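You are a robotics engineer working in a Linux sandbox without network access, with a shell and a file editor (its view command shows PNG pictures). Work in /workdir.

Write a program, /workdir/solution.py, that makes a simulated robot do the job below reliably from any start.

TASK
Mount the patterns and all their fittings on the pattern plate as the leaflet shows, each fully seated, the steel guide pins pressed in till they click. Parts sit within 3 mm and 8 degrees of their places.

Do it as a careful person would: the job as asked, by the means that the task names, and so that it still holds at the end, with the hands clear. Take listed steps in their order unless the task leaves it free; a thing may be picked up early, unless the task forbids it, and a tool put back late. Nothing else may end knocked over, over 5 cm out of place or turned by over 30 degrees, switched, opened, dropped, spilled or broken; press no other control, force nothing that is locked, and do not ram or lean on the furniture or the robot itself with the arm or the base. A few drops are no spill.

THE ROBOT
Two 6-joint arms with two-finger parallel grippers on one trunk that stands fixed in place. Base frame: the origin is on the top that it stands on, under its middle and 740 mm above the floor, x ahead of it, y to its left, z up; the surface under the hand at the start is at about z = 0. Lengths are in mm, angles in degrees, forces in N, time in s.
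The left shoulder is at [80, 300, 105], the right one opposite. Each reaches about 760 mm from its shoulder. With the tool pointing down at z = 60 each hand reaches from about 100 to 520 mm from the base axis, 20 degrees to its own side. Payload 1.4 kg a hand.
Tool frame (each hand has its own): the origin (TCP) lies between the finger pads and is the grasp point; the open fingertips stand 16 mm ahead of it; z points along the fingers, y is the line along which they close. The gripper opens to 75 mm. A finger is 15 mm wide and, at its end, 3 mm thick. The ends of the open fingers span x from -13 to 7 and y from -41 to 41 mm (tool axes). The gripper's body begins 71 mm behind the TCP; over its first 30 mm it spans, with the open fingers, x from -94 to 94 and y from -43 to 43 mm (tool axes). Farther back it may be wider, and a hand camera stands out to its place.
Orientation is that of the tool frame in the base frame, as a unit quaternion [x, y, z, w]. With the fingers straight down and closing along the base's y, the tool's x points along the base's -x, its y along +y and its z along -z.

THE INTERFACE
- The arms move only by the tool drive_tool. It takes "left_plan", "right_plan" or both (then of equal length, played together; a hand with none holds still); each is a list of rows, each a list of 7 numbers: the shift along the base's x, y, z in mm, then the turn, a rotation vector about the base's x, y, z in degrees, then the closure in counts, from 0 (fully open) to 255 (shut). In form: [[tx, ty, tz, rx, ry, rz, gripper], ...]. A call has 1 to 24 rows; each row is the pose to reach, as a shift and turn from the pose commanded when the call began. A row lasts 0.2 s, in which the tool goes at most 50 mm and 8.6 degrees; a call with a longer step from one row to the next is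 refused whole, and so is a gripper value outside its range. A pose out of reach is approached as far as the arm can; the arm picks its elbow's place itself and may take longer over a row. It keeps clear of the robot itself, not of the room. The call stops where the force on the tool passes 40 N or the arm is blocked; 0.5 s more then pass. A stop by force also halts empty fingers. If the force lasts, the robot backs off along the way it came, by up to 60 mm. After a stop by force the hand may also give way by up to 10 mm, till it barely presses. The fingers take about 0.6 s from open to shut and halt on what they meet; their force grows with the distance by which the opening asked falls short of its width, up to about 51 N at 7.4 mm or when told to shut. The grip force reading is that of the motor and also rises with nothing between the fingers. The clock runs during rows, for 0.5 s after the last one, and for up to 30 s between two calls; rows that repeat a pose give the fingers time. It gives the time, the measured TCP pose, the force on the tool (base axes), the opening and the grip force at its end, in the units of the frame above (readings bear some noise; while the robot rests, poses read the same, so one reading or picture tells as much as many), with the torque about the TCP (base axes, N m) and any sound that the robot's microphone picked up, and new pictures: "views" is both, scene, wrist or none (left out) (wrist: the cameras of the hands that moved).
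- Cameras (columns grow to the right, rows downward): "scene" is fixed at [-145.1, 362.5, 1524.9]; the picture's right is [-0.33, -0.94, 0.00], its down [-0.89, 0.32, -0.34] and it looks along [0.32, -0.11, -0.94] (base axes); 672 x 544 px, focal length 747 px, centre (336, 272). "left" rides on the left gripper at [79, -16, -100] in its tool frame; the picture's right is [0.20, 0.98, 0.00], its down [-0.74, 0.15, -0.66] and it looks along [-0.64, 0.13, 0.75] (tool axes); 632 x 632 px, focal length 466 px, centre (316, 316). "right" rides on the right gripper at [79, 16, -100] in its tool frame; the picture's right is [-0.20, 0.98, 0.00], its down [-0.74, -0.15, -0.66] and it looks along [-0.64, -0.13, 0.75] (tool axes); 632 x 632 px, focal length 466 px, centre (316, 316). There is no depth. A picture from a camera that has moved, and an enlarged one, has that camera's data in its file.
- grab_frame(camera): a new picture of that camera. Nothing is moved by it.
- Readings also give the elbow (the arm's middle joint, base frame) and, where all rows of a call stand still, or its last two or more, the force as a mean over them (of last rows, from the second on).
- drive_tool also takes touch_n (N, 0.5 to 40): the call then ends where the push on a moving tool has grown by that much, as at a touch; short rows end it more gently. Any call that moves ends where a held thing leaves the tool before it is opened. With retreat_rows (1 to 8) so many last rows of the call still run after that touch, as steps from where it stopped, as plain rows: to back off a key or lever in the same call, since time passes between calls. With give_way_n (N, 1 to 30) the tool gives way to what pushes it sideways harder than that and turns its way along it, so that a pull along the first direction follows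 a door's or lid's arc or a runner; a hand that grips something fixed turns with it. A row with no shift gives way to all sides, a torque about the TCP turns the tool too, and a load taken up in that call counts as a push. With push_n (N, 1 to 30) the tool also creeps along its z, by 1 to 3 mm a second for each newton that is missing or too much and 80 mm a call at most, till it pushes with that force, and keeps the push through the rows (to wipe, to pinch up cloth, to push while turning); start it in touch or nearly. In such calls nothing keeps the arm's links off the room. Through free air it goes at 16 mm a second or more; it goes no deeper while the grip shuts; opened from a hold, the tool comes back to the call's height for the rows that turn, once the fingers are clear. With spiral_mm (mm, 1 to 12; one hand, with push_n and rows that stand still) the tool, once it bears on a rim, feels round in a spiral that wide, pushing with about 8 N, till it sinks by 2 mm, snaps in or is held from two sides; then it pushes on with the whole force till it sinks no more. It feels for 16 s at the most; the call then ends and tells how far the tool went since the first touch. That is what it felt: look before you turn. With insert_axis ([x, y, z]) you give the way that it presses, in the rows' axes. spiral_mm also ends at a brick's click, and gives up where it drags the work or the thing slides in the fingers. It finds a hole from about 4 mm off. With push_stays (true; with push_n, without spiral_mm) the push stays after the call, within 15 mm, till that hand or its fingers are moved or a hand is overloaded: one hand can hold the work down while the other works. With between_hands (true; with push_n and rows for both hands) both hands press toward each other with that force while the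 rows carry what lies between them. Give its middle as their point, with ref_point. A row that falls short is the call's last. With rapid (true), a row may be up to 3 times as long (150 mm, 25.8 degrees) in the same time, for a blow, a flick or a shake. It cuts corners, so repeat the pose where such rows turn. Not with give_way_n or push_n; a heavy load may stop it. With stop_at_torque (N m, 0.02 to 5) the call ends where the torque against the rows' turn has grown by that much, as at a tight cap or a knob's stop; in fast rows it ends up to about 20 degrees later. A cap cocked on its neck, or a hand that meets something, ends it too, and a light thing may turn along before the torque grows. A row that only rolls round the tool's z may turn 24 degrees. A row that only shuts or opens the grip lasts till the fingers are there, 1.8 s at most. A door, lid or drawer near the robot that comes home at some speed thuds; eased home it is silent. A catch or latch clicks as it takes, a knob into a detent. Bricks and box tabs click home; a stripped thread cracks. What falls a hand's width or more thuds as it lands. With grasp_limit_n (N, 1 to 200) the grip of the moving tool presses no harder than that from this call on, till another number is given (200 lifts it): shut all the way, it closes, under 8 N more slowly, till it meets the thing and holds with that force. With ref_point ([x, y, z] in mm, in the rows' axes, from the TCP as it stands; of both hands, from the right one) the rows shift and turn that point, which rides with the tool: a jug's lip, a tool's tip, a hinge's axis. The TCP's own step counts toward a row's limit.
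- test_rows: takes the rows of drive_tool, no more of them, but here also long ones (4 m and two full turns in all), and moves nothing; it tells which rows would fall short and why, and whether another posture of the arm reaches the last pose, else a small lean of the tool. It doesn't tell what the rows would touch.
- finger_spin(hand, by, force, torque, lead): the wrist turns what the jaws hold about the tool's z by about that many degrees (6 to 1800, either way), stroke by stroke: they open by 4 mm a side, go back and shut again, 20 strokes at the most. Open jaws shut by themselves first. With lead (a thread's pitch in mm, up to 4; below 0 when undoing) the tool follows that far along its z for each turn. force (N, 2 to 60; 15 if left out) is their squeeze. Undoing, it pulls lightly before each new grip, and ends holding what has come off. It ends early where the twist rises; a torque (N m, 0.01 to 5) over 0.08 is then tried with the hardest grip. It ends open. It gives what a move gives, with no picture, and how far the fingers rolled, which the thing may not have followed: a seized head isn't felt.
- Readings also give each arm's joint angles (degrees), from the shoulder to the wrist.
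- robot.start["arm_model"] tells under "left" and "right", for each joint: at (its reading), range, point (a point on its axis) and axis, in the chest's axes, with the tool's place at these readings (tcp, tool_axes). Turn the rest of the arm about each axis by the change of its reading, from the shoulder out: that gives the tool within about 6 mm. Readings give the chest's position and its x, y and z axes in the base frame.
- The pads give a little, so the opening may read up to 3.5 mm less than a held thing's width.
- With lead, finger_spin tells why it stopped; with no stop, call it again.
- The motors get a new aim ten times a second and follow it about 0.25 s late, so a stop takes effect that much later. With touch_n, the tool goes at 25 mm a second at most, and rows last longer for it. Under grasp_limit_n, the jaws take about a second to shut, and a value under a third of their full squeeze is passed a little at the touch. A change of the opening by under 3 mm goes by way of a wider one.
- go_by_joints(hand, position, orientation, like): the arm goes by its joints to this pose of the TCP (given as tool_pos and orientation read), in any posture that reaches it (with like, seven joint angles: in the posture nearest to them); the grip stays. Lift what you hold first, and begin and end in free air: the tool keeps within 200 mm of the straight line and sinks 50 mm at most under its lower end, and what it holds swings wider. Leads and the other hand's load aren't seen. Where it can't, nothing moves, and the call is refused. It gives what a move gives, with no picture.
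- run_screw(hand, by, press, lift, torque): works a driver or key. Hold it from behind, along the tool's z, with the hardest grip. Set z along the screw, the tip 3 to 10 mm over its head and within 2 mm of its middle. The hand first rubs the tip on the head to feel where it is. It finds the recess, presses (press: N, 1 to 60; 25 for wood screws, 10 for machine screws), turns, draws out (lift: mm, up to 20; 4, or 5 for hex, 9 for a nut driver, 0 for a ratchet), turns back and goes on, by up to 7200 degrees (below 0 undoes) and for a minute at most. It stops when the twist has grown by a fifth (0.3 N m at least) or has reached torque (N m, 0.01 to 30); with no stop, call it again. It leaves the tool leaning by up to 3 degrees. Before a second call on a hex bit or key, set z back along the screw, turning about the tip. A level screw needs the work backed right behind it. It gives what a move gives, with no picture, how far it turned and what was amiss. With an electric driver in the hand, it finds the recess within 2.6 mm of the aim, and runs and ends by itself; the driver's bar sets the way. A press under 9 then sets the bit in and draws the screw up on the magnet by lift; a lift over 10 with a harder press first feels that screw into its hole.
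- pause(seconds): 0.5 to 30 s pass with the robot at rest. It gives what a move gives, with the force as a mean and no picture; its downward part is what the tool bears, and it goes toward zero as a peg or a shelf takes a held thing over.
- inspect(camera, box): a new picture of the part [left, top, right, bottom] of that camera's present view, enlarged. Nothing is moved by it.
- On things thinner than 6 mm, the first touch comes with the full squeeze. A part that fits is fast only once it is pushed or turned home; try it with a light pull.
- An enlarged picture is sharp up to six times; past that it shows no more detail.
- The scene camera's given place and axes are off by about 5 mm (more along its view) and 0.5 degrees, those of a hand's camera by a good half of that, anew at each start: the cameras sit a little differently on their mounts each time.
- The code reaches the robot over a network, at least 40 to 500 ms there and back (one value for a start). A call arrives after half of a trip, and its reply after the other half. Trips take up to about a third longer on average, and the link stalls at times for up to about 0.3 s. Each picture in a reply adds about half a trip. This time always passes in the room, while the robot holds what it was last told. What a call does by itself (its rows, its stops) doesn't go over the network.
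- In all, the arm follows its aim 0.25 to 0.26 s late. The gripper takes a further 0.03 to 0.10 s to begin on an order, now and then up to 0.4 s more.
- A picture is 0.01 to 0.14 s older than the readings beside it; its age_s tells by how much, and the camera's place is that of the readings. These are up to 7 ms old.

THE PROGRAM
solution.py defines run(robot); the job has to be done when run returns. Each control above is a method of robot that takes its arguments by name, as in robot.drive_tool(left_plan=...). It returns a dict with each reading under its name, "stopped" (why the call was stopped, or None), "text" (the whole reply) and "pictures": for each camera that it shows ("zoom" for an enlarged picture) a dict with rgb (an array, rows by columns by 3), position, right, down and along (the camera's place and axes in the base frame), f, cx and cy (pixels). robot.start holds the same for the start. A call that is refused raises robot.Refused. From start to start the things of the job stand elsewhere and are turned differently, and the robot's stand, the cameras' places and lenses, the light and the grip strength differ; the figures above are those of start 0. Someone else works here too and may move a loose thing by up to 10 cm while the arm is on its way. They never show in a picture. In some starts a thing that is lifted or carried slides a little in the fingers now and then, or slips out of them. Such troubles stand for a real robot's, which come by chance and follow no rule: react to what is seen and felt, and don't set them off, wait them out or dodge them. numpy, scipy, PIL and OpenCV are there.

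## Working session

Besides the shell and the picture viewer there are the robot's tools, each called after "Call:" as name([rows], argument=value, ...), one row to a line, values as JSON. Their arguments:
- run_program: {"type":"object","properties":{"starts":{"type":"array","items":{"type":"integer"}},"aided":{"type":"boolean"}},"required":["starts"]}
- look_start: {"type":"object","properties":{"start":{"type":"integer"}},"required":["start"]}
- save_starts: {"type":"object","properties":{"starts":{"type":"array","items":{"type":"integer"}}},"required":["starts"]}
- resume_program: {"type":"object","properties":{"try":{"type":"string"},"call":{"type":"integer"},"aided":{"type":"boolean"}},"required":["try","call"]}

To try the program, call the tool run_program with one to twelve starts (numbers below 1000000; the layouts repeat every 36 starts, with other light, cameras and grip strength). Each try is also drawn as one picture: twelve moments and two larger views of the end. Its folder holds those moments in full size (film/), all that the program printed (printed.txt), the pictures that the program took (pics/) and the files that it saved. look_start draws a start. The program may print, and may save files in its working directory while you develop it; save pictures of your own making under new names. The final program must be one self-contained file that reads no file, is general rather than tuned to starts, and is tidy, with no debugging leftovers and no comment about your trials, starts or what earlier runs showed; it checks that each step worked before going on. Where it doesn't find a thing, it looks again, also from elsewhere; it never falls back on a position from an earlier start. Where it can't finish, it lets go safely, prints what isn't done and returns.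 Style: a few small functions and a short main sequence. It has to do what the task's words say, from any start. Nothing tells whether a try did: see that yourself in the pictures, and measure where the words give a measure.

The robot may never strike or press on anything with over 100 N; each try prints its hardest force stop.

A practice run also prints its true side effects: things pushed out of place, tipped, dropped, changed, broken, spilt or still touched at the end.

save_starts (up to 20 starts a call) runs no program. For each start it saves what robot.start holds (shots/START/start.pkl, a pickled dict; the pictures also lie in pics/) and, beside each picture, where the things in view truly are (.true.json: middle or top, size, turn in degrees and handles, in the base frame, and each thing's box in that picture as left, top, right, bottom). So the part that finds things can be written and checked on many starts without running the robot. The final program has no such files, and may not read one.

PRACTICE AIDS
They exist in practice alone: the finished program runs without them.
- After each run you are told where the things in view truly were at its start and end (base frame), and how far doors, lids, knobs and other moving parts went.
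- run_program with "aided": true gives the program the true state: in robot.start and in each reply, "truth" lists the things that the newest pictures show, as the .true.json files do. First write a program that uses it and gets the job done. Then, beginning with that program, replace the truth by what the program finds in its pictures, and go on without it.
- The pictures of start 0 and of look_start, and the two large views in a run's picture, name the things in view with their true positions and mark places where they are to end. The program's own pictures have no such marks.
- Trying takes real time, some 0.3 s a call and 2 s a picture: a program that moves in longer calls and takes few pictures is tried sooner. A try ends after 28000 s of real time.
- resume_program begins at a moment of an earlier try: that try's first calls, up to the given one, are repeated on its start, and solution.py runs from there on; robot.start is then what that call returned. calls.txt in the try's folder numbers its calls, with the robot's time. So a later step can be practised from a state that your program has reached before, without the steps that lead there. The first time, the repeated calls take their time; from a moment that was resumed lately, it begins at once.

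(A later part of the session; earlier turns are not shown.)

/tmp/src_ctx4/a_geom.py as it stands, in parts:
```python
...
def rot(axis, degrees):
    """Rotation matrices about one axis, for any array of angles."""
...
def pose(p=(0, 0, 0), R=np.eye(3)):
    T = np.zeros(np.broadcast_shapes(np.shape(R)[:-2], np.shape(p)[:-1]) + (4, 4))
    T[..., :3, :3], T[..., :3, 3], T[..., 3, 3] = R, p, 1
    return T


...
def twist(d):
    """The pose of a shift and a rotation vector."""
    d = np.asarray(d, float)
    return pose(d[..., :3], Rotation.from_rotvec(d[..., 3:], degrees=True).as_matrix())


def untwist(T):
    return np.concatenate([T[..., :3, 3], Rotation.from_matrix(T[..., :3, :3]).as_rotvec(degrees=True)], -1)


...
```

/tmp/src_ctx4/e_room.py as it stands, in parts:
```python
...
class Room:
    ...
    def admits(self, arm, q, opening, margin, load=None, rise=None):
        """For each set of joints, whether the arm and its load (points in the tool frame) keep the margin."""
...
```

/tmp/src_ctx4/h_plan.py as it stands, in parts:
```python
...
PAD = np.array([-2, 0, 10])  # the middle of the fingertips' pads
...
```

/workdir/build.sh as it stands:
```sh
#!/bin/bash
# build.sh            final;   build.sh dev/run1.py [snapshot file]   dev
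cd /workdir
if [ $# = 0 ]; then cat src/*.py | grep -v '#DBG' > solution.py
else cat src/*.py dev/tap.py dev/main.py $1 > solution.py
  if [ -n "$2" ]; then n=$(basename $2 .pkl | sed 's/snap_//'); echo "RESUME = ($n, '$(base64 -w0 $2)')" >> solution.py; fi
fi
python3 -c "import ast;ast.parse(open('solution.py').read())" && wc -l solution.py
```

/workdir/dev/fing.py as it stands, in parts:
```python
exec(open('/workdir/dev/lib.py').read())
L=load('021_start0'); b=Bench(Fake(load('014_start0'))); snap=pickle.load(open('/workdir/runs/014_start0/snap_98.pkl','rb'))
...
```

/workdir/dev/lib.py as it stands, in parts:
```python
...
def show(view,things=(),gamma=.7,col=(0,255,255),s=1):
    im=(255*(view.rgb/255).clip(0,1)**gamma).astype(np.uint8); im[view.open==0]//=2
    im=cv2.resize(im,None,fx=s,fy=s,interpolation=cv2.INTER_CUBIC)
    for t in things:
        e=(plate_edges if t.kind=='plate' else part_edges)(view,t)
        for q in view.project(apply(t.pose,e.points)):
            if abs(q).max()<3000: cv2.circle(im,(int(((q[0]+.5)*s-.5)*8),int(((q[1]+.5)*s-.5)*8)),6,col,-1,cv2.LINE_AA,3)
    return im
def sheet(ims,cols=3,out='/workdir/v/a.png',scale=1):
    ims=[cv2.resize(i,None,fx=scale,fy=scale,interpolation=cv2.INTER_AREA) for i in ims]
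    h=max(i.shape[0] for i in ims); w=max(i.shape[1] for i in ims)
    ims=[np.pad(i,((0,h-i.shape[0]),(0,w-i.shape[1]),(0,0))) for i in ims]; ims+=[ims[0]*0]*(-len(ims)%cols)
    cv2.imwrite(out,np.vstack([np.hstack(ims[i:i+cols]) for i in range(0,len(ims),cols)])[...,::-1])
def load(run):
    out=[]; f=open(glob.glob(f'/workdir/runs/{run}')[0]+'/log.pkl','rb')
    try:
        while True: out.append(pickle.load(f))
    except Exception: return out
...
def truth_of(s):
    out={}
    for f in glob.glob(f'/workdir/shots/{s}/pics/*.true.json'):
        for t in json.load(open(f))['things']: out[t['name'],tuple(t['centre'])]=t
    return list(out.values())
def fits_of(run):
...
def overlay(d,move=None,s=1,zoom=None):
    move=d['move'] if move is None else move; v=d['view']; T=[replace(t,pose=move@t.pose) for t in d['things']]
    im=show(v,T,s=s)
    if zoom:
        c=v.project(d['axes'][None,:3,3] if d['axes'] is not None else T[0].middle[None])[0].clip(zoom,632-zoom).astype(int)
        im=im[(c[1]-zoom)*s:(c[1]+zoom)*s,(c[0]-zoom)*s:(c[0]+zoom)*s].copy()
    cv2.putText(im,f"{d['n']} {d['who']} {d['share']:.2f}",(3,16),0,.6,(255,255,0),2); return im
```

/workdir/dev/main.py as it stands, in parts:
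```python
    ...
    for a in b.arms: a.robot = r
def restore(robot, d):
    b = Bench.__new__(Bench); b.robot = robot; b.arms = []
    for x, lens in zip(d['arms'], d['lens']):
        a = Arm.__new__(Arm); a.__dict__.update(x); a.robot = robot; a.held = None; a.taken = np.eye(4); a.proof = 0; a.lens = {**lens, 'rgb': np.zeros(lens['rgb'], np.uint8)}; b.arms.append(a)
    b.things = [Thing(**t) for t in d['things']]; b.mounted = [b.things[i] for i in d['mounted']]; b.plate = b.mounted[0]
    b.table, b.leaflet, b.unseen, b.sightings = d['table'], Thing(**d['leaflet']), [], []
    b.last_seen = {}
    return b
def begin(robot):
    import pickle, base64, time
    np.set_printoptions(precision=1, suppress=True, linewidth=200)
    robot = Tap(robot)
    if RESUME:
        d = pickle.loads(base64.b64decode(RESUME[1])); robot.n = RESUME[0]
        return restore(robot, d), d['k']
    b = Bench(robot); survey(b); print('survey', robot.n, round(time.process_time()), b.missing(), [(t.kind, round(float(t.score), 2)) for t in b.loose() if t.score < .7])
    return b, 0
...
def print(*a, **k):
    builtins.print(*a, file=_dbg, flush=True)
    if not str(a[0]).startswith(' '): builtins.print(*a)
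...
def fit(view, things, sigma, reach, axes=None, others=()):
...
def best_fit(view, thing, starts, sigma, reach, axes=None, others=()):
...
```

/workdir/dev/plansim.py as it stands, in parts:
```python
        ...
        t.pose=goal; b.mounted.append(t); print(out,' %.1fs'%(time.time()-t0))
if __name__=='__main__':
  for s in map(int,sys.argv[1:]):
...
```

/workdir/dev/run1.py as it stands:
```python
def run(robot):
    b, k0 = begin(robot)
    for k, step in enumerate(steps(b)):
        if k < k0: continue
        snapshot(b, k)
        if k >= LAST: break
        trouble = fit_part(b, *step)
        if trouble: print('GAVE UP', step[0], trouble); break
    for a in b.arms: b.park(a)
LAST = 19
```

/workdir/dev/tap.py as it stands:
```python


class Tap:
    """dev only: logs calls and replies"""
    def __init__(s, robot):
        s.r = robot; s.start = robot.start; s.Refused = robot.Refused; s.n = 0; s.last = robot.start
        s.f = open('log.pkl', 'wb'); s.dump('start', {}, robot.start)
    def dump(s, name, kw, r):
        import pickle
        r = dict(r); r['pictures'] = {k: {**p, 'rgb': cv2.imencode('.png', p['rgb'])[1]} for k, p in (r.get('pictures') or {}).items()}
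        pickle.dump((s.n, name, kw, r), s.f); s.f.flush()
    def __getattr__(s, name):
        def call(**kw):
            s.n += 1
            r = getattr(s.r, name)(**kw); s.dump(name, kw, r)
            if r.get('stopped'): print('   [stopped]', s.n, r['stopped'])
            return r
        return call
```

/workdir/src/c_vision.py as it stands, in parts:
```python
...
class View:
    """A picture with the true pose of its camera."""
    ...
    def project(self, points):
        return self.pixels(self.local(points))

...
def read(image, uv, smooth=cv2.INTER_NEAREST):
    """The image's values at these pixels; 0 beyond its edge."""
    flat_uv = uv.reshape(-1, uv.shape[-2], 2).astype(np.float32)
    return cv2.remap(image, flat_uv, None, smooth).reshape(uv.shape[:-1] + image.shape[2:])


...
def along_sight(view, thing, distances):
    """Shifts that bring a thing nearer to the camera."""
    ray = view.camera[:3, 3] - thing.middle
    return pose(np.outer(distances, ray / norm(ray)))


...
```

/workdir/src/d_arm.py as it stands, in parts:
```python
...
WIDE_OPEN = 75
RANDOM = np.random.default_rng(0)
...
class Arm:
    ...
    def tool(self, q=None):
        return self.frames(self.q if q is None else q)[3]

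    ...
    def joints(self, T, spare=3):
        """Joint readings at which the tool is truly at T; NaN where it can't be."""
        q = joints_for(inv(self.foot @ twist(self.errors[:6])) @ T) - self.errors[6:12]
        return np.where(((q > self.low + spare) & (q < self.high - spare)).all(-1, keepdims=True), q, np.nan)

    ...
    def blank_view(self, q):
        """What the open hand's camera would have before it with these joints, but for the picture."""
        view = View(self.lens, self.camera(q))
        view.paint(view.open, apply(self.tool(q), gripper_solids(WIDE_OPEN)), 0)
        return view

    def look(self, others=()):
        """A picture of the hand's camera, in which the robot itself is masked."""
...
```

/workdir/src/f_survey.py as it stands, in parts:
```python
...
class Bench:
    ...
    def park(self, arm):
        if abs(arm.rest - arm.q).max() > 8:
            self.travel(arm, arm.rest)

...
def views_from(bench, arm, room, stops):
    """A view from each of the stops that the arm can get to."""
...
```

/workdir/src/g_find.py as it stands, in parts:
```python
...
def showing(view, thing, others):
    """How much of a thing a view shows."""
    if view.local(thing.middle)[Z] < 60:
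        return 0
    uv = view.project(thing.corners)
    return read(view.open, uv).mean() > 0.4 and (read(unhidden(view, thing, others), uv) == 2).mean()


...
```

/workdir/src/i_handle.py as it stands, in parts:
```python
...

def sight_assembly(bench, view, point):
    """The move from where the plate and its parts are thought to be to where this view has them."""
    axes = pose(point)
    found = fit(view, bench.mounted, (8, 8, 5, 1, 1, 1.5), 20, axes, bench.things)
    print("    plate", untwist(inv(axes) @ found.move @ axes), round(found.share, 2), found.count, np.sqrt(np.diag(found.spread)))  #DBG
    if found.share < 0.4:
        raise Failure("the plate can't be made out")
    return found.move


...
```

```bash
cd /workdir && grep -v "^      settle\|    plate" runs/028_start0/dbg.txt | cut -c1-170 | head -120 | awk 'NR>6'
```

```text
   peck 488 20 (0, 0) [-0.3  0.2 21.9] [ 1.8 -1.   2.7] [ 2.  -0.6 -0.8  0.3 -0.3 -0.1] [-0.3, 0.2, -0.5] []
   check 494 gate block [ 0.1 -1.1 -0.9  0.2  0.1  0.1] -0.9 0 0
   check 496 gate block [-0.9 -0.9 -0.3  0.1  0.  -0.1] -0.3 11 0
  gate block [132.  -2.   9.] left c1.7 w18.0 tilt 10 pad [ 0.  0. 13.] final True [380. 189.] call 498
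    take [-0.   0.  -1.  -0.1  0.2  0. ] 1.0 [ 2.9 -0.8  0.   0.   0.   0.5]
    grip 17.4 18.0 [ 0.2  0.1  0.3  0.1 -0.1 -0.1] [0.1, 0.8, -0.4]
    held [ 0.1  0.6 -0.1  0.1  1.4  0.2] 42 0
    held [ 0.4  0.4 -0.5 -0.2  2.1 -0. ] 42 0
    held [-0.1  0.6  0.3  0.2  1.7  0. ] 42 0
   peck 518 20 (0, 0) [-0.5  0.1 22.4] [ 0.5 -0.9 18. ] [ 0.7 -0.8 17.8 -0.3 -1.4 -0.5] [-2.5, 0.4, 10.8] []
    held [-0.1  0.6  0.3  0.1  1.6  0.2] 42 0
   peck 524 20 (0, 0) [ 0.3  0.  22.6] [ 0.6 -0.5 17.9] [ 0.8 -0.7 17.7 -0.3 -1.1 -0.1] [-1.0, 0.0, 11.0] []
    held [-0.2  0.6  0.4  0.1  1.5  0.2] 42 0
   peck 530 20 (1.2, 0) [ 0.6  0.1 22.6] [1.  0.4 1.1] [ 0.6  0.1 -0.2 -0.1 -0.3  0.2] [0.1, 0.7, 1.2] []
   check 536 gate block [ 0.7  0.7 -1.   0.2 -0.1  1.4] -0.9 37 0
  gate block [ 293. -137.    9.] right c3.3 w18.0 tilt 20 pad [ 0.  2. 14.] final True [331.  34.] call 538
    take [ 0.3 -0.1 -1.7  0.  -0.   0.1] 0.93 [-2.   2.2  0.   0.   0.  -0.3]
    grip 16.8 18.0 [-0.4 -0.5  0.8  0.2  0.2 -0.2] [0.5, -0.5, -0.8]
    held [-1.  -0.1 -0.9  0.1  0.8 -0.2] 39 0
    held [-1.1 -0.2 -0.8  0.   0.6 -0.1] 10 0
    held [-0.6 -0.1 -0.4  0.1 -0.5 -0. ] 8 2
   peck 560 20 (0, 0) [-0.7  0.  21.6] [ 1.8  1.  15.3] [ 2.2  1.2 14.7  1.  -1.1  0.3] [-0.6, -0.8, 4.8] []
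    held [-2.6 -0.8  2.1  0.2 -1.1  0.2] 8 2
   peck 566 20 (0, 0) [ 0.4 -0.1 22.4] [1.4 0.6 4. ] [ 1.3 -0.5 -1.3 -0.3 -0.2 -0.1] [0.3, 1.1, 1.8] []
   check 572 gate block [ 0.1 -0.6 -0.5  0.2  0.1 -0.2] -0.5 0 0
   check 574 gate block [-0.6 -0.4 -0.5 -0.  -0.1 -0.7] -0.5 20 1
  gate block [ 600. -283.    9.] right c12.5 w26.0 tilt 20 pad [-3.  0. 12.] final False [170.  -7.] call 576
    take [-0.  -0.  -0.5  0.1  0.  -0.3] 0.88 [ 4.2 -0.5  0.   0.   0.   0.6]
    grip 24.8 26.0 [ 1.2 -1.  -1.6 -0.2 -0.   0. ] [2.1, 1.1, 0.8]
    held [ 1.3  0.  -3.3 -0.  -3.5  0.1] 45 2
    held [ 1.1 -0.2 -3.2  0.  -3.4 -0.1] 45 3
      down 0 [ 0.1  0.5  0.2 -0.   0.1  0. ] [-0.1, 0.2, -0.9]
      down -4 [ 0.5  1.2 -1.1  0.5 -0.  -0.1] [-0.8, -1.0, 0.6]
  gate block [170.  -7.   9.] right c2.6 w18.0 tilt 20 pad [ 0.  0. 14.] final True [377.  33.] call 603
    take [ 0.2 -0.1 -2.1  0.1 -0.  -0.1] 0.94 [ 2.9 -2.3  0.   0.   0.  -1.3]
    grip 17.0 18.0 [ 0.5 -0.3 -0.5 -0.1 -0.2 -0.2] [-0.5, -1.2, 0.0]
    held [-0.8 -0.1 -0.6 -0.  -0.2 -0.5] 41 2
    held [-0.3  0.2 -1.4 -0.1  0.3 -0.4] 41 1
    held [-1.3 -0.1  0.   0.2 -0.5 -0.4] 40 2
   peck 625 28 (0, 0) [ 0.   0.5 31.9] [ 0.9  0.7 16.3] [ 1.   0.8 15.8  1.  -0.8  0.4] [-0.6, -0.5, 7.2] []
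    held [-0.2 -0.2 -1.8  0.3  2.1 -0. ] 43 0
   peck 631 28 (0, 0) [-0.5  0.3 30.8] [0.7 0.1 1.6] [ 0.7 -0.7  0.3  0.  -0.2  0.2] [-1.3, -0.9, 0.6] []
   check 637 gate block [-1.  -0.1 -0.2 -0.1  0.1  0.5] -0.2 35 0
  core print [ 398. -131.   16.] left c2.6 w22.0 tilt 30 pad [ 0.  0. 22.] final True [419. 189.] call 639
    take [ 3.4 -0.9  1.6 -0.  -0.   0. ] 0.84 [0. 0. 0. 0. 0. 0.]
    grip 21.1 22.0 [-0.  -0.1  0.1 -0.  -0.   0. ] [0.2, 0.4, -0.2]
    held [-0.3 -1.3 -1.8 -0.4 -0.4  0.3] 19 9
   slid? 656 [-4.4 -0.3  7.8  0.2 18.5 -0.6] 19 9 25 10
    held [ 0.2 -1.4 -2.6 -0.2 -0.5  0.2] 27 0
    holder [ 0.3 -0.1  0.  -0.   0.   0.1] 0.77 73
    held [ 0.3 -1.6 -2.8 -0.4 -1.   0.4] 27 0
    holder [ 0.   0.1  0.1  0.2 -0.1 -0.5] 0.89 95
   peck 665 11 (0, 0) [ 0.   0.3 13.5] [ 0.1 -0.2  8. ] [ 0.1  0.   1.4  0.3 -0.1  0.1] [-0.6, -0.1, 2.2] []
   check 671 core print [ 1.4 -0.2 -1.   0.3 -0.1  0. ] -0.9 53 2
  core print [130. -97.  16.] right c1.1 w22.0 tilt 20 pad [ 0.  0. 21.] final True [418.  33.] call 673
    take [-0.1  0.1 -1.1 -0.   0.1  0.1] 1.0 [-1.   1.4  0.   0.   0.  -0.2]
    grip 20.7 22.0 [-0.5  0.5  0.3 -0.1 -0.1  0.2] [-0.1, 0.0, 0.1]
    held [-0.7  0.  -0.4  0.2 -0.2 -0.2] 12 0
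    held [ 0.   0.2 -1.8  0.1 -0.  -0. ] 25 0
    holder [-0.2 -0.3 -0.1 -0.   0.   0. ] 0.45 33
    held [-0.3  0.2 -1.6  0.1  0.8 -0.1] 26 0
    holder [ 0.1 -0.1 -0.  -0.   0.   0. ] 0.33 19
   peck 696 11 (0, 0) [ 0.5  0.4 14.1] [0.2 0.3 9.2] [ 1.1  0.5 -0.9 -0.1 -0.   0.1] [0.2, 0.2, 2.9] []
   check 702 core print [ 1.   0.  -1.2  0.3  0.1  0. ] -1.2 46 6
  core print [ 363. -377.   16.] right c0.2 w22.0 tilt 10 pad [ 0.  0. 20.] final True [295.  35.] call 704
    take [-0.1  0.   0.4  0.  -0.  -0.4] 1.0 [-0.5 -0.3  0.   0.   0.  -1.4]
    grip 20.9 22.0 [-0.4 -0.2  0.  -0.  -0.  -0.1] [0.0, 0.2, 0.1]
    held [-0.3 -0.1 -2.  -0.3 -0.2  0. ] 23 0
    held [-0.7 -0.  -1.6 -0.1  0.3 -0.1] 23 0
    holder [-0.2 -0.1  0.1  0.   0.  -0.2] 0.99 93
    held [-0.7 -0.1 -1.6 -0.3  0.3  0.1] 23 0
    holder [-0.1 -0.1  0.   0.  -0.   0.1] 0.99 77
   peck 724 11 (0, 0) [-0.2 -0.3 13.6] [0.6 1.  5.9] [-0.   0.9 -0.1  0.5 -0.1 -0.1] [1.3, 0.8, 2.8] []
   check 730 core print [ 0.2  0.4 -1.3  0.6  0.1  0. ] -1.2 46 4
  sprue pin [ 73. -63.  40.] right c2.4 w24.0 tilt 30 pad [ 0.  0. 47.] final True [355. 112.] call 732
    take [-1.5  2.9 -2.  -0.   0.1  0.4] 1.0 [0. 0. 0. 0. 0. 0.]
    grip 22.9 24.0 [-0.2 -0.5  0.1 -0.2  0.1 -0.1] [0.8, 0.2, 0.3]
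    held [0. 0. 0. 0. 0. 0.] 0 0
    held [-1.8 -0.1  1.6 -0.6 -0.3  0.4] 59 6
    holder [ 0.  -0.7 -0.1  0.  -0.   0. ] 0.57 17
    held [-0.7  0.3 -0.4 -0.4 -1.   0.1] 54 10
    holder [-0.4 -0.2 -0.1  0.  -0.   0. ] 0.89 17
   peck 754 11 (0, 0) [-0.3 -0.4 12.9] [ 0.1 -0.1  8.4] [ 0.3  0.8  7.7  0.6 -0.2  0.1] [0.3, 1.8, 4.8] []
    held [-1.4 -0.   1.3 -0.6 -0.8  0.4] 59 6
    holder [-0.4 -0.2 -0.1  0.  -0.  -0. ] 0.67 14
   peck 760 11 (0, 0) [-0.2  0.5 12.7] [0.2 0.  7.2] [-0.3  0.2  6.3  0.5 -0.4  0.2] [-0.6, -1.3, 3.5] []
   check 766 sprue pin [-0.5  0.7 -0.  -0.1 -0.   0. ] -0.0 3 84
   check 768 sprue pin [ 1.2 -0.1  0.4  0.   0.3  0. ] 0.4 5 56
   check 770 sprue pin [ 0.4 -0.5  0.1  0.1  0.1 -0. ] 0.2 4 76
   check 772 sprue pin [ 0.7  0.6  0.7 -0.5 -0.1 -0. ] 0.8 6 56
FAILURE 772 sprue pin it does not sit in its seat
  sprue pin [356. 113.  69.] left c0.9 w24.0 tilt 20 pad [ 0.  0. 46.] final True [355. 112.] call 774
    gone sprue pin [356.1 112.5  69.2] 0.12
    new sprue pin [425.4  82.8  32.2] 0.79 -0.0
FAILURE 778 sprue pin it is not where it was
FAILURE 780 sprue pin no hand can take it
FAILURE 782 sprue pin no hand can take it
FAILURE 784 sprue pin no hand can take it
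FAILURE 786 sprue pin no hand can take it
FAILURE 788 sprue pin no hand can take it
FAILURE 790 sprue pin no hand can take it
FAILURE 792 sprue pin no hand can take it
FAILURE 794 sprue pin no hand can take it
GAVE UP sprue pin no hand can take it
```

```bash
cd /workdir && python3 - <<'E'
exec(open('/workdir/dev/lib.py').read())
F=[d for d in fits_of('028_start0') if d['n']>744 and d['n']<770]
print([(d['n'],d['who']) for d in F])
ims=[overlay(d,s=2,zoom=150) for d in F if d['who']!='sight_assembly' and d['n'] in (748,751,757,766)]
sheet(ims,4,scale=.62)
for n,name,kw,rep in load('028_start0'):
    if n in (753,754,759,760,761,762): print(n,name,rep['text'][:600].replace('\n',' | '))
E
```

```text
[(745, 'sight_held'), (747, 'sight_held'), (747, 'sight_assembly'), (747, 'sight_mounted'), (750, 'sight_held'), (750, 'sight_assembly'), (750, 'sight_mounted'), (757, 'sight_held'), (757, 'sight_assembly'), (757, 'sight_mounted'), (766, 'sight_assembly'), (766, 'sight_mounted'), (768, 'sight_assembly'), (768, 'sight_mounted')]
753 drive_tool clock: 1473.3 | left_tool_pos: [130.1, 492.1, 391.9] | left_orientation: [-0.496, 0.709, 0.288, 0.41] | left_wrist_force: [-1.0, 0.0, 0.1] | left_wrist_torque: [0.01, -0.04, 0.0] | left_grip_width: 74.8 | left_finger_force: 0.1 | left_joint angles: [-69.6, -30.0, 0.0, 74.7, 75.1, 90.4, 0.1] | left_elbow: [20.8, 196.4, 337.5] | right_tool_pos: [342.0, 117.3, 96.8] | right_orientation: [-0.384, 0.886, 0.107, 0.238] | right_wrist_force: [-0.3, -0.9, -1.2] | right_wrist_torque: [0.0, -0.03, 0.01] | right_grip_width: 22.9 | right_finger_force: 50.9 | right_joint angles: [56.7, 34.4, 0.0, 68.4, 47.3, 94.5, 8.5] | right_elbow: [153
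754 drive_tool clock: 1476.0 | left_tool_pos: [130.1, 492.2, 391.9] | left_orientation: [-0.496, 0.709, 0.288, 0.41] | left_wrist_force: [0.3, 0.4, 0.3] | left_wrist_torque: [0.0, 0.02, 0.02] | left_grip_width: 74.8 | left_finger_force: 0.0 | left_joint angles: [-69.6, -30.0, 0.0, 74.7, 75.1, 90.4, 0.1] | left_elbow: [20.8, 196.4, 337.5] | right_tool_pos: [342.2, 118.2, 96.1] | right_orientation: [-0.385, 0.884, 0.111, 0.24] | right_wrist_force: [0.3, 1.8, 4.8] | right_wrist_torque: [-0.07, 0.08, -0.01] | right_grip_width: 22.9 | right_finger_force: 50.8 | right_joint angles: [56.7, 34.1, 0.0, 69.3, 46.2, 94.2, 8.5] | right_elbow: [151.0, 
759 drive_tool clock: 1488.8 | left_tool_pos: [130.1, 492.1, 391.9] | left_orientation: [-0.496, 0.709, 0.288, 0.41] | left_wrist_force: [0.2, 0.3, -0.8] | left_wrist_torque: [0.02, -0.01, 0.01] | left_grip_width: 74.8 | left_finger_force: 0.1 | left_joint angles: [-69.6, -30.0, 0.0, 74.7, 75.2, 90.4, 0.1] | left_elbow: [20.8, 196.4, 337.5] | right_tool_pos: [340.3, 117.0, 96.7] | right_orientation: [-0.385, 0.886, 0.104, 0.238] | right_wrist_force: [-1.0, -1.4, 0.2] | right_wrist_torque: [0.0, -0.02, 0.03] | right_grip_width: 22.9 | right_finger_force: 50.3 | right_joint angles: [56.9, 34.3, 0.0, 68.7, 47.3, 94.8, 8.6] | right_elbow: [150
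760 drive_tool clock: 1491.5 | left_tool_pos: [130.1, 492.1, 391.9] | left_orientation: [-0.496, 0.709, 0.288, 0.41] | left_wrist_force: [-0.2, -0.3, 0.3] | left_wrist_torque: [0.03, 0.04, 0.01] | left_grip_width: 74.8 | left_finger_force: 0.1 | left_joint angles: [-69.6, -30.0, 0.0, 74.7, 75.2, 90.4, 0.1] | left_elbow: [20.8, 196.4, 337.5] | right_tool_pos: [339.8, 117.1, 95.8] | right_orientation: [-0.388, 0.883, 0.107, 0.242] | right_wrist_force: [-0.6, -1.3, 3.5] | right_wrist_torque: [-0.04, 0.05, -0.03] | right_grip_width: 22.9 | right_finger_force: 50.9 | right_joint angles: [57.0, 33.6, 0.0, 70.1, 45.9, 94.8, 8.3] | right_elbow: [1
761 drive_tool clock: 1493.1 | left_tool_pos: [130.1, 492.1, 391.9] | left_orientation: [-0.496, 0.709, 0.288, 0.41] | left_wrist_force: [-0.3, 0.6, -0.1] | left_wrist_torque: [0.03, -0.03, 0.02] | left_grip_width: 74.8 | left_finger_force: 0.0 | left_joint angles: [-69.6, -30.0, 0.0, 74.7, 75.2, 90.4, 0.1] | left_elbow: [20.8, 196.4, 337.5] | right_tool_pos: [339.9, 117.1, 96.3] | right_orientation: [-0.387, 0.883, 0.108, 0.244] | right_wrist_force: [-1.4, -2.0, -0.2] | right_wrist_torque: [0.04, -0.08, 0.03] | right_grip_width: 22.9 | right_finger_force: 51.3 | right_joint angles: [57.0, 33.3, 0.0, 70.6, 45.5, 94.9, 8.3] | right_elbow: [
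762 drive_tool clock: 1494.4 | left_tool_pos: [130.1, 492.1, 391.9] | left_orientation: [-0.496, 0.709, 0.288, 0.41] | left_wrist_force: [-0.2, -0.7, 0.0] | left_mean force: [0.42, 0.03, 0.03] | left_wrist_torque: [0.07, 0.0, 0.02] | left_grip_width: 74.8 | left_finger_force: 0.2 | left_joint angles: [-69.6, -30.0, 0.0, 74.7, 75.2, 90.4, 0.1] | left_elbow: [20.8, 196.4, 337.5] | right_tool_pos: [340.1, 116.9, 96.3] | right_orientation: [-0.387, 0.883, 0.108, 0.244] | right_wrist_force: [-0.6, -0.3, 1.2] | right_mean force: [0.18, 0.53, 0.3] | right_wrist_torque: [0.03, -0.03, 0.03] | right_grip_width: 37.9 | right_finger_force: 0.0 | right_j
```

View /workdir/v/a.png

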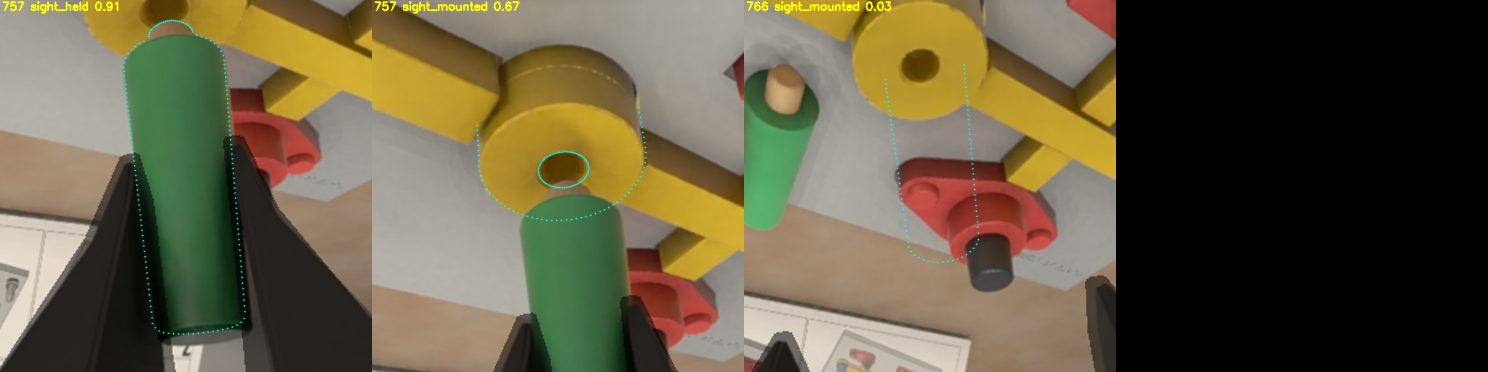

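```bash
cd /workdir && cat > solution.py <<'E'
def run(robot):
    for cam in ("right","scene"):
        r = robot.grab_frame(camera=cam)
        t = r.get("truth")
        for x in (t["things"] if isinstance(t, dict) else t):
            if "sprue" in x["name"]: print(cam, x)
    robot.inspect(camera="right", box=[220,130,420,330])
E
```

```text
(no output)
```

Call:
resume_program(try="028_start0", call=760, aided=true)

```text
start 0: the program ran to its end; ended at 1493 s after 3 calls; force stops 0; side effects: plate sprue is still touched; picture: runs/029_start0/film.png
truly, at the start (base frame, mm): flange pattern middle [271.0, 380.0, 17.0], turned 100.0 degrees; wheel pattern middle [398.0, 654.0, 16.0], turned 43.0 degrees; bearing pattern middle [381.0, 383.0, 25.0], turned 74.0 degrees; lever pattern middle [616.0, 411.0, 16.0], turned 152.0 degrees; sprue base middle [509.0, 19.0, 13.0], turned 135.0 degrees; runner bar middle [224.0, 547.0, 12.0], turned 110.0 degrees; runner bar middle [496.0, 494.0, 12.0], turned -180.0 degrees; gate block middle [289.0, -127.0, 9.0], turned -97.0 degrees; gate block middle [131.0, 3.0, 9.0], turned -137.0 degrees; gate block middle [601.0, -269.0, 9.0], turned -162.0 degrees; gate block middle [187.0, 21.0, 9.0], turned 173.0 degrees; core print middle [366.0, -368.0, 16.0], turned -62.0 degrees; core print middle [129.0, -93.0, 16.0], turned -13.0 degrees; core print middle [398.0, -123.0, 16.0], turned -45.0 degrees; riser pin middle [568.0, -170.0, 31.0], turned -110.0 degrees; riser pin middle [543.0, -409.0, 31.0], turned -20.0 degrees
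truly, at the end (base frame, mm): flange pattern middle [412.0, 198.0, 31.0], turned 89.0 degrees; wheel pattern middle [414.0, 42.0, 30.0], turned -50.0 degrees; bearing pattern middle [295.0, 199.0, 39.0], turned -90.0 degrees; lever pattern middle [291.0, 19.0, 30.0], turned -90.0 degrees; sprue base middle [350.0, 120.0, 27.0], turned -167.0 degrees; runner bar middle [349.0, 25.0, 26.0], turned -90.0 degrees; runner bar middle [349.0, 214.0, 26.0], turned 90.0 degrees; gate block middle [327.0, 42.0, 23.0], turned -91.0 degrees; gate block middle [372.0, 198.0, 23.0], turned -90.0 degrees; gate block middle [373.0, 41.0, 23.0], turned -90.0 degrees; gate block middle [327.0, 197.0, 23.0], turned -91.0 degrees; core print middle [291.0, 42.0, 50.0], turned 13.0 degrees; core print middle [414.0, 41.0, 50.0], turned -121.0 degrees; core print middle [412.0, 198.0, 53.0], turned -32.0 degrees; riser pin middle [568.0, -170.0, 31.0], turned -110.0 degrees; riser pin middle [543.0, -409.0, 31.0], turned -20.0 degrees
right {'name': 'sprue base', 'centre': [350.0, 120.0, 27.0], 'size': [46.0, 46.0, 25.0], 'yaw': -167.0, 'tilt': 0, 'foot_top_z': [14.0, 39.0]}
scene {'name': 'sprue base', 'centre': [350.0, 120.0, 27.0], 'size': [46.0, 46.0, 25.0], 'yaw': -167.0, 'tilt': 0, 'foot_top_z': [14.0, 39.0]}
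```

```bash
cd /workdir && ls runs/029_start0/pics; python3 - <<'E'
exec(open('/workdir/dev/lib.py').read())
from collections import Counter
S={}
for s in range(24):
    for t in truth_of(s): S.setdefault(t['name'],Counter())[tuple(t['size']),t.get('tilt')]+=1
for k,v in S.items(): print(k,dict(v))
E
```

```text
827_right.json
827_right.png
828_scene.json
828_scene.png
829_zoom.json
829_zoom.png
flange pattern {((96.0, 52.0, 34.0), 0): 24}
wheel pattern {((56.0, 56.0, 31.0), 0): 22}
bearing pattern {((92.0, 36.0, 50.0), 0): 23}
lever pattern {((89.0, 44.0, 31.0), 0): 23}
sprue base {((46.0, 46.0, 25.0), 0): 24}
runner bar {((141.0, 34.0, 23.0), 0): 47}
gate block {((18.0, 26.0, 18.0), 0): 93}
core print {((23.0, 23.0, 31.0), 0): 71, ((23.0, 23.0, 31.0), 93): 1}
riser pin {((30.0, 30.0, 62.0), 0): 47}
sprue pin {((27.0, 27.0, 81.0), 0): 7, ((27.0, 27.0, 81.0), 92): 1}
guide pin {((16.0, 16.0, 64.0), 0): 1}
```

View /workdir/runs/029_start0/pics/829_zoom.png

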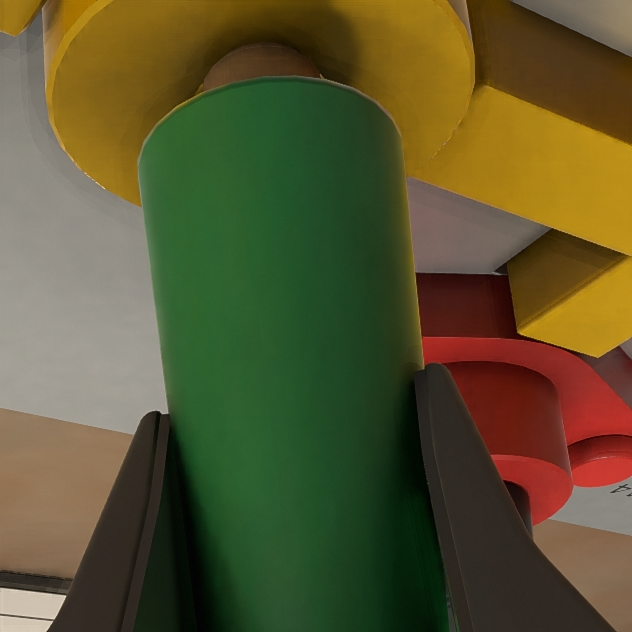

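```bash
cd /workdir && ls runs/028_start0/*.pkl && cat runs/029_start0/pics/827_right.json | head -c 600; cat >> dev/lib.py <<'E'
def bench_of(path):
    g=dict(globals()); src=open('/workdir/dev/main.py').read(); exec(src[src.index('def restore'):src.index('def begin')],g)
    return g['restore'](None,pickle.load(open('/workdir/runs/'+path,'rb')))
def view_file(b,arm,path):
    p=json.load(open(path+'.json')); p['rgb']=cv2.imread(path+'.png')[...,::-1]
    class R: grab_frame=staticmethod(lambda camera:{'pictures':{camera:p}})
    arm.robot=R; return b.look(arm)
E
python3 - <<'E'
exec(open('/workdir/dev/lib.py').read())
b=bench_of('028_start0/snap_730.pkl'); arm=b.arms[1]; arm.width=22.9
v=view_file(b,arm,'runs/029_start0/pics/827_right')
F={(d['n'],d['who']):d for d in fits_of('028_start0')}
d=F[757,'sight_held']; hold=inv(d['axes']@pose(-PAD))@d['move']@d['things'][0].pose
pin=[t for t in b.things if t.kind=='sprue pin'][0]; pin.pose=arm.tool()@hold
base=[t for t in b.things if t.kind=='sprue base'][0]; ax=pose(base.pose[:3,3]+(0,0,25))
print('757',untwist(inv(ax)@F[757,'sight_assembly']['move']@ax))
s=sight_assembly(b,v,ax[:3,3])
print('pin foot rel. hole mouth, readings',pin.pose[:3,3]-(F[757,'sight_assembly']['move']@ax)[:3,3],'picture',pin.pose[:3,3]-(s@ax)[:3,3])
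f=fit(v,[pin],(2,1.5,2,1.5,4,2),12,arm.tool()@pose(PAD)); print(f.count,f.misses,untwist(inv(arm.tool()@pose(PAD))@f.move@arm.tool()@pose(PAD)))
im=show(v,[replace(t,pose=s@t.pose) for t in b.mounted]+[pin],s=2)
sheet([im[200:1100,200:1100]],1)
E
```

```text
runs/028_start0/fits.pkl
runs/028_start0/log.pkl
runs/028_start0/snap_466.pkl
runs/028_start0/snap_496.pkl
runs/028_start0/snap_536.pkl
runs/028_start0/snap_574.pkl
runs/028_start0/snap_637.pkl
runs/028_start0/snap_671.pkl
runs/028_start0/snap_702.pkl
runs/028_start0/snap_730.pkl
{"position": [248.2, 41.6, 141.9], "right": [-0.6, 0.7933, 0.1035], "down": [0.3147, 0.115, 0.9422], "along": [0.7356, 0.5978, -0.3186], "f": 466.3, "cx": 316.0, "cy": 316.0, "age_s": 0.025}757 [-1.97 -0.68  1.74 -0.12 -0.02 -0.13]
    plate [-2.38 -1.03  0.99 -0.18  0.16 -0.14] 0.83 317 [0.09 0.06 0.09 0.04 0.06 0.06]
pin foot rel. hole mouth, readings [ 0.65  0.21 -4.89] picture [ 1.06  0.57 -4.14]
58 9 [ 0.47 -0.   -0.17 -0.25  0.37  0.06]
```

View /workdir/v/a.png

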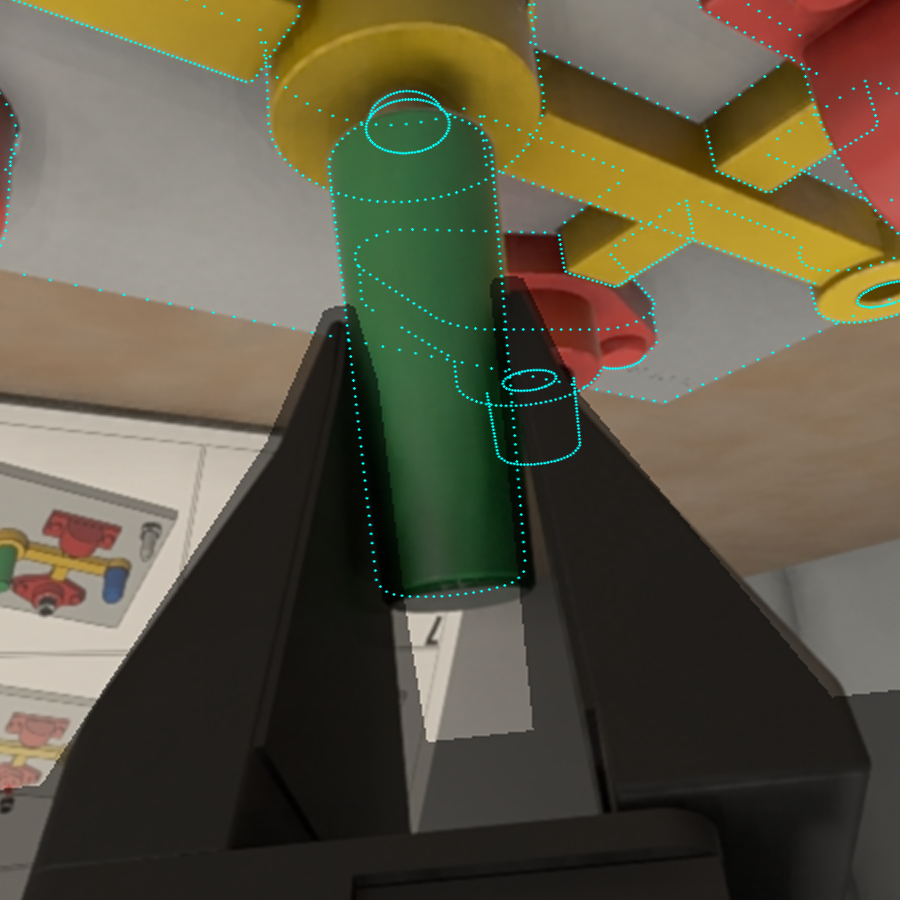

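```bash
cd /workdir && cat > dev/run2.py <<'E'
def run(robot):
    import pickle
    b, k0 = begin(robot); out = []
    for kind in ("sprue pin", "riser pin", "guide pin", "core print", "wheel pattern", "flange pattern", "lever pattern", "bearing pattern", "sprue base", "runner bar", "gate block", "bush"):
        t = min((t for t in b.things if t.kind == kind), key=lambda t: min(abs(norm(t.middle - a.foot[:3, 3]) - 400) for a in b.arms))
        arm = min(b.arms, key=lambda a: abs(norm(t.middle - a.foot[:3, 3]) - 400))
        room = b.room(arm); count = 30000
        distance, heading, dip, roll, aside = RANDOM.uniform((150, 0, 12, 0, -12), (260, 360, 85, 360, 12), (count, 5)).T
        cams = pose(t.middle, rot(Z, heading) @ rot(Y, 90 + dip) @ rot(Z, roll)) @ pose(np.outer(distance, (0, 0, -1)), rot(Y, aside) @ rot(X, -16))
        q = arm.joints(cams @ inv(arm.mount @ twist(arm.errors[12:])))
        ok = (abs(q[:, 0]) < 120) & (q[:, 1] > -40) & (abs(q[:, 4]) < 75) & (q[:, 2] < 150)
        ok[ok] = room.admits(arm, q[ok], WIDE_OPEN, 18)
        q, dip = q[ok], dip[ok]; stops = []
        for want in (12, 30, 50, 80):
            c = np.argsort(abs(dip - want))[:25]
            stops.append(q[c[np.argmax([showing(arm.blank_view(x), t, b.things) for x in q[c]])]])
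        for v in views_from(b, arm, room, stops):
            uv = v.project(t.corners); c = (uv.min(0) + uv.max(0)) / 2; h = np.ptp(uv, axis=0).max() / 2 + 22
            box = [int(x) for x in np.r_[c - h, c + h].clip(0, 632)]
            p = b.robot.inspect(camera=arm.name, box=box)["pictures"]["zoom"]
            out.append(dict(kind=kind, index=b.things.index(t), n=b.robot.n, camera=v.camera, picture=p, open=v.open, box=box, full=v.rgb.astype(np.uint8), focal=v.focal))
    pickle.dump(out, open("zooms.pkl", "wb"))
    for a in b.arms: b.park(a)
E
./build.sh dev/run2.py runs/028_start0/snap_730.pkl
```

```text
1729 solution.py
```

Call:
resume_program(try="028_start0", call=730)

```text
start 0: the program ran to its end; ended at 1737 s after 169 calls; force stops 0; side effects: none; picture: runs/030_start0/film.png
truly, at the start (base frame, mm): flange pattern middle [271.0, 380.0, 17.0], turned 100.0 degrees; wheel pattern middle [398.0, 654.0, 16.0], turned 43.0 degrees; bearing pattern middle [381.0, 383.0, 25.0], turned 74.0 degrees; lever pattern middle [616.0, 411.0, 16.0], turned 152.0 degrees; sprue base middle [509.0, 19.0, 13.0], turned 135.0 degrees; runner bar middle [224.0, 547.0, 12.0], turned 110.0 degrees; runner bar middle [496.0, 494.0, 12.0], turned -180.0 degrees; gate block middle [289.0, -127.0, 9.0], turned -97.0 degrees; gate block middle [131.0, 3.0, 9.0], turned -137.0 degrees; gate block middle [601.0, -269.0, 9.0], turned -162.0 degrees; gate block middle [187.0, 21.0, 9.0], turned 173.0 degrees; core print middle [366.0, -368.0, 16.0], turned -62.0 degrees; core print middle [129.0, -93.0, 16.0], turned -13.0 degrees; core print middle [398.0, -123.0, 16.0], turned -45.0 degrees; riser pin middle [568.0, -170.0, 31.0], turned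 -110.0 degrees; riser pin middle [543.0, -409.0, 31.0], turned -20.0 degrees
truly, at the end (base frame, mm): flange pattern middle [412.0, 198.0, 31.0], turned 89.0 degrees; wheel pattern middle [414.0, 42.0, 30.0], turned -50.0 degrees; bearing pattern middle [295.0, 199.0, 39.0], turned -90.0 degrees; lever pattern middle [291.0, 19.0, 30.0], turned -90.0 degrees; sprue base middle [350.0, 119.0, 27.0], turned -167.0 degrees; runner bar middle [349.0, 26.0, 26.0], turned -90.0 degrees; runner bar middle [349.0, 214.0, 26.0], turned 90.0 degrees; gate block middle [327.0, 41.0, 23.0], turned -91.0 degrees; gate block middle [372.0, 199.0, 23.0], turned -90.0 degrees; gate block middle [372.0, 42.0, 23.0], turned -90.0 degrees; gate block middle [327.0, 198.0, 23.0], turned -91.0 degrees; core print middle [291.0, 41.0, 50.0], turned 13.0 degrees; core print middle [414.0, 41.0, 50.0], turned -120.0 degrees; core print middle [412.0, 198.0, 53.0], turned -32.0 degrees; riser pin middle [568.0, -170.0, 31.0], turned -110.0 degrees; riser pin middle [543.0, -409.0, 31.0], turned -20.0 degrees
```

```bash
cd /workdir && ls runs/030_start0 | head -20 && cat > dev/zooms.py <<'E'
exec(open('/workdir/dev/lib.py').read())
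ZB=bench_of('028_start0/snap_730.pkl'); ZS=pickle.load(open('/workdir/runs/030_start0/zooms.pkl','rb'))
def zview(z):
    v=View(z['picture'],z['camera']); l,t,r,b=z['box']; h,w=v.open.shape
    v.open=cv2.resize(z['open'][t:b,l:r],(w,h),interpolation=cv2.INTER_NEAREST); return v
def fullview(z):
    v=View(dict(rgb=z['full'],f=z['focal'],cx=316,cy=316),z['camera']); v.rgb=z['full'].astype(np.float32); v.open=z['open']; return v
def zfit(z):
    t=replace(ZB.things[z['index']]); others=[o for k,o in enumerate(ZB.things) if k!=z['index']]; v=fullview(z)
    if ZB.things[z['index']] in ZB.mounted:
        s=fit(v,ZB.mounted,(8,8,5,1,1,1.5),20,pose(t.middle),ZB.things).move
        t.pose=s@t.pose; others=[replace(o,pose=s@o.pose) for o in others]
    t.pose=best_fit(v,t,along_sight(v,t,(0,4,-4)),(5,5,5,.5,.5,4),12,others=others).move@t.pose
    v=zview(z); f=fit(v,[t],(3,3,3,1,1,2),8,others=others); t.pose=f.move@t.pose
    return v,t,others,f
if __name__=='__main__' and len(sys.argv)>1:
    ims=[]
    for z in ZS:
        if any(z['kind'].startswith(k) for k in sys.argv[1:]):
            v,t,o,f=zfit(z); im=show(v,[t],gamma=.6); cv2.putText(im,f"{z['n']} {f.share:.2f}",(3,20),0,.7,(255,255,0),2); ims.append(im)
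    sheet(ims,4,scale=.62)
E
python3 dev/zooms.py "sprue pin" riser guide
```

```text
calls.txt
dbg.txt
film
film.png
fits.pkl
log.pkl
pics
printed.txt
solution.py
zooms.pkl
```

View /workdir/v/a.png

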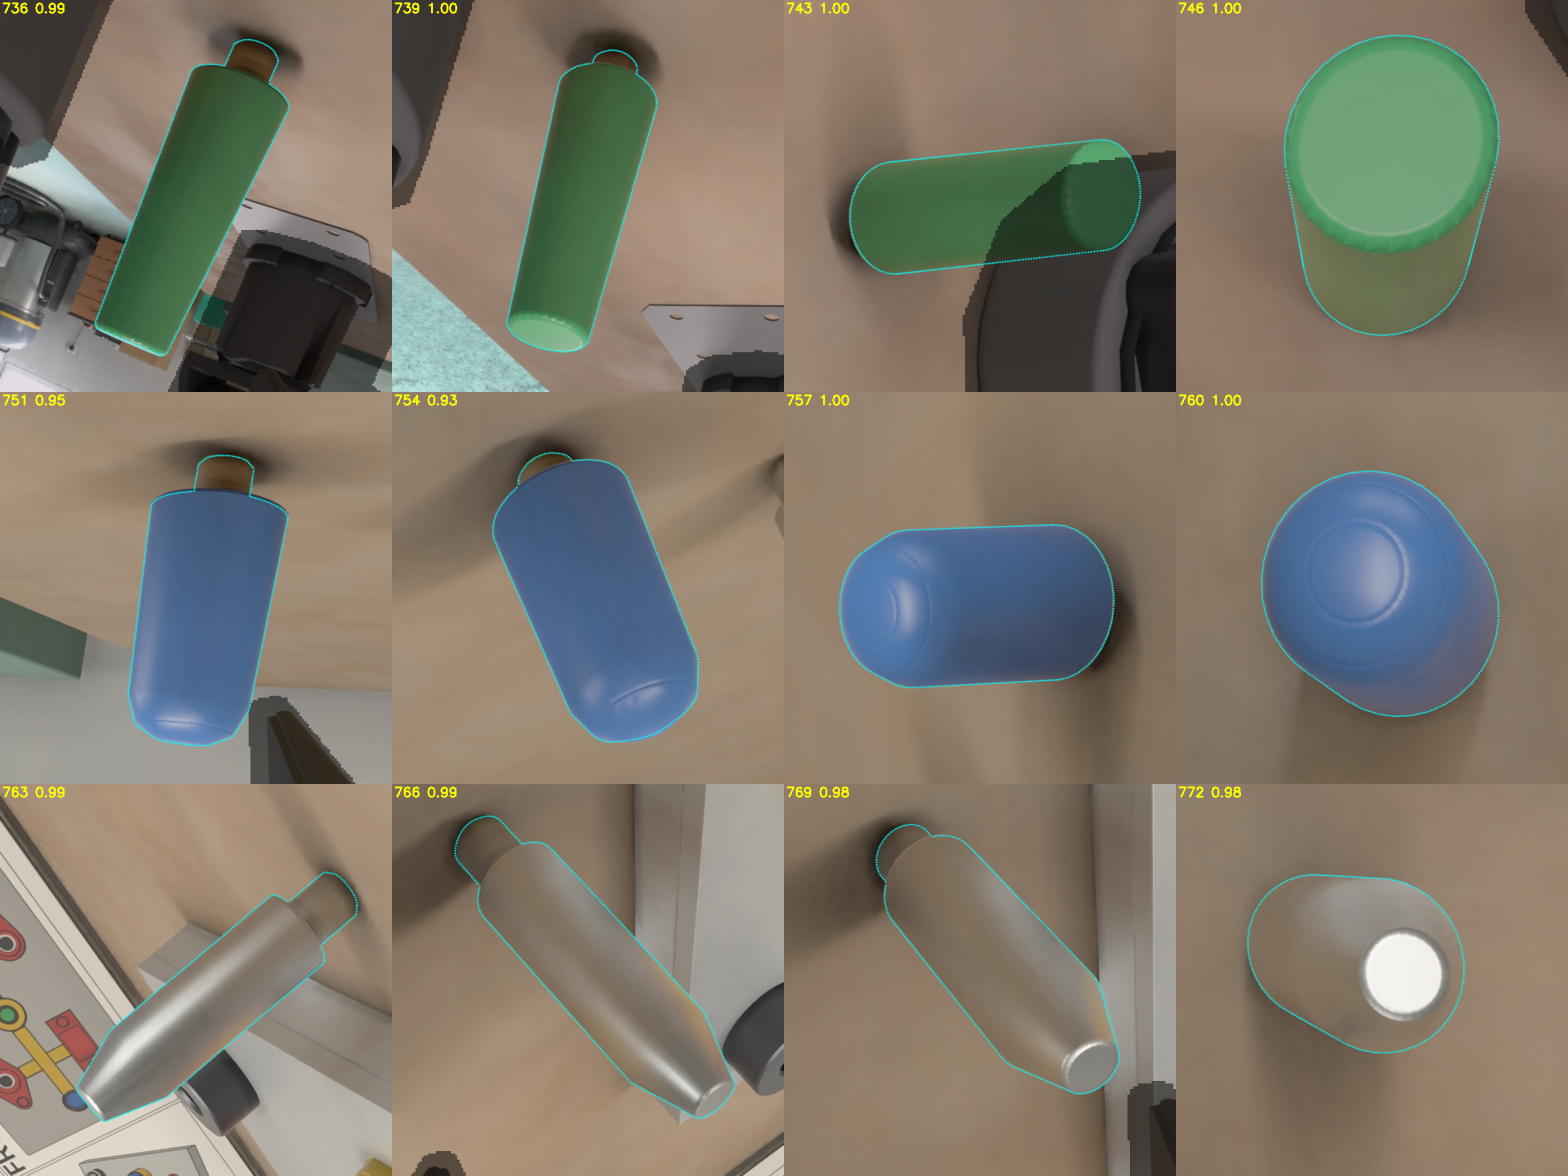

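```bash
cd /workdir && python3 dev/zooms.py core wheel flange lever bearing && python3 -c "
import cv2; im=cv2.imread('v/a.png'); cv2.imwrite('v/a.png',cv2.resize(im,None,fx=.85,fy=.85,interpolation=cv2.INTER_AREA))"
```

```text
(no output)
```

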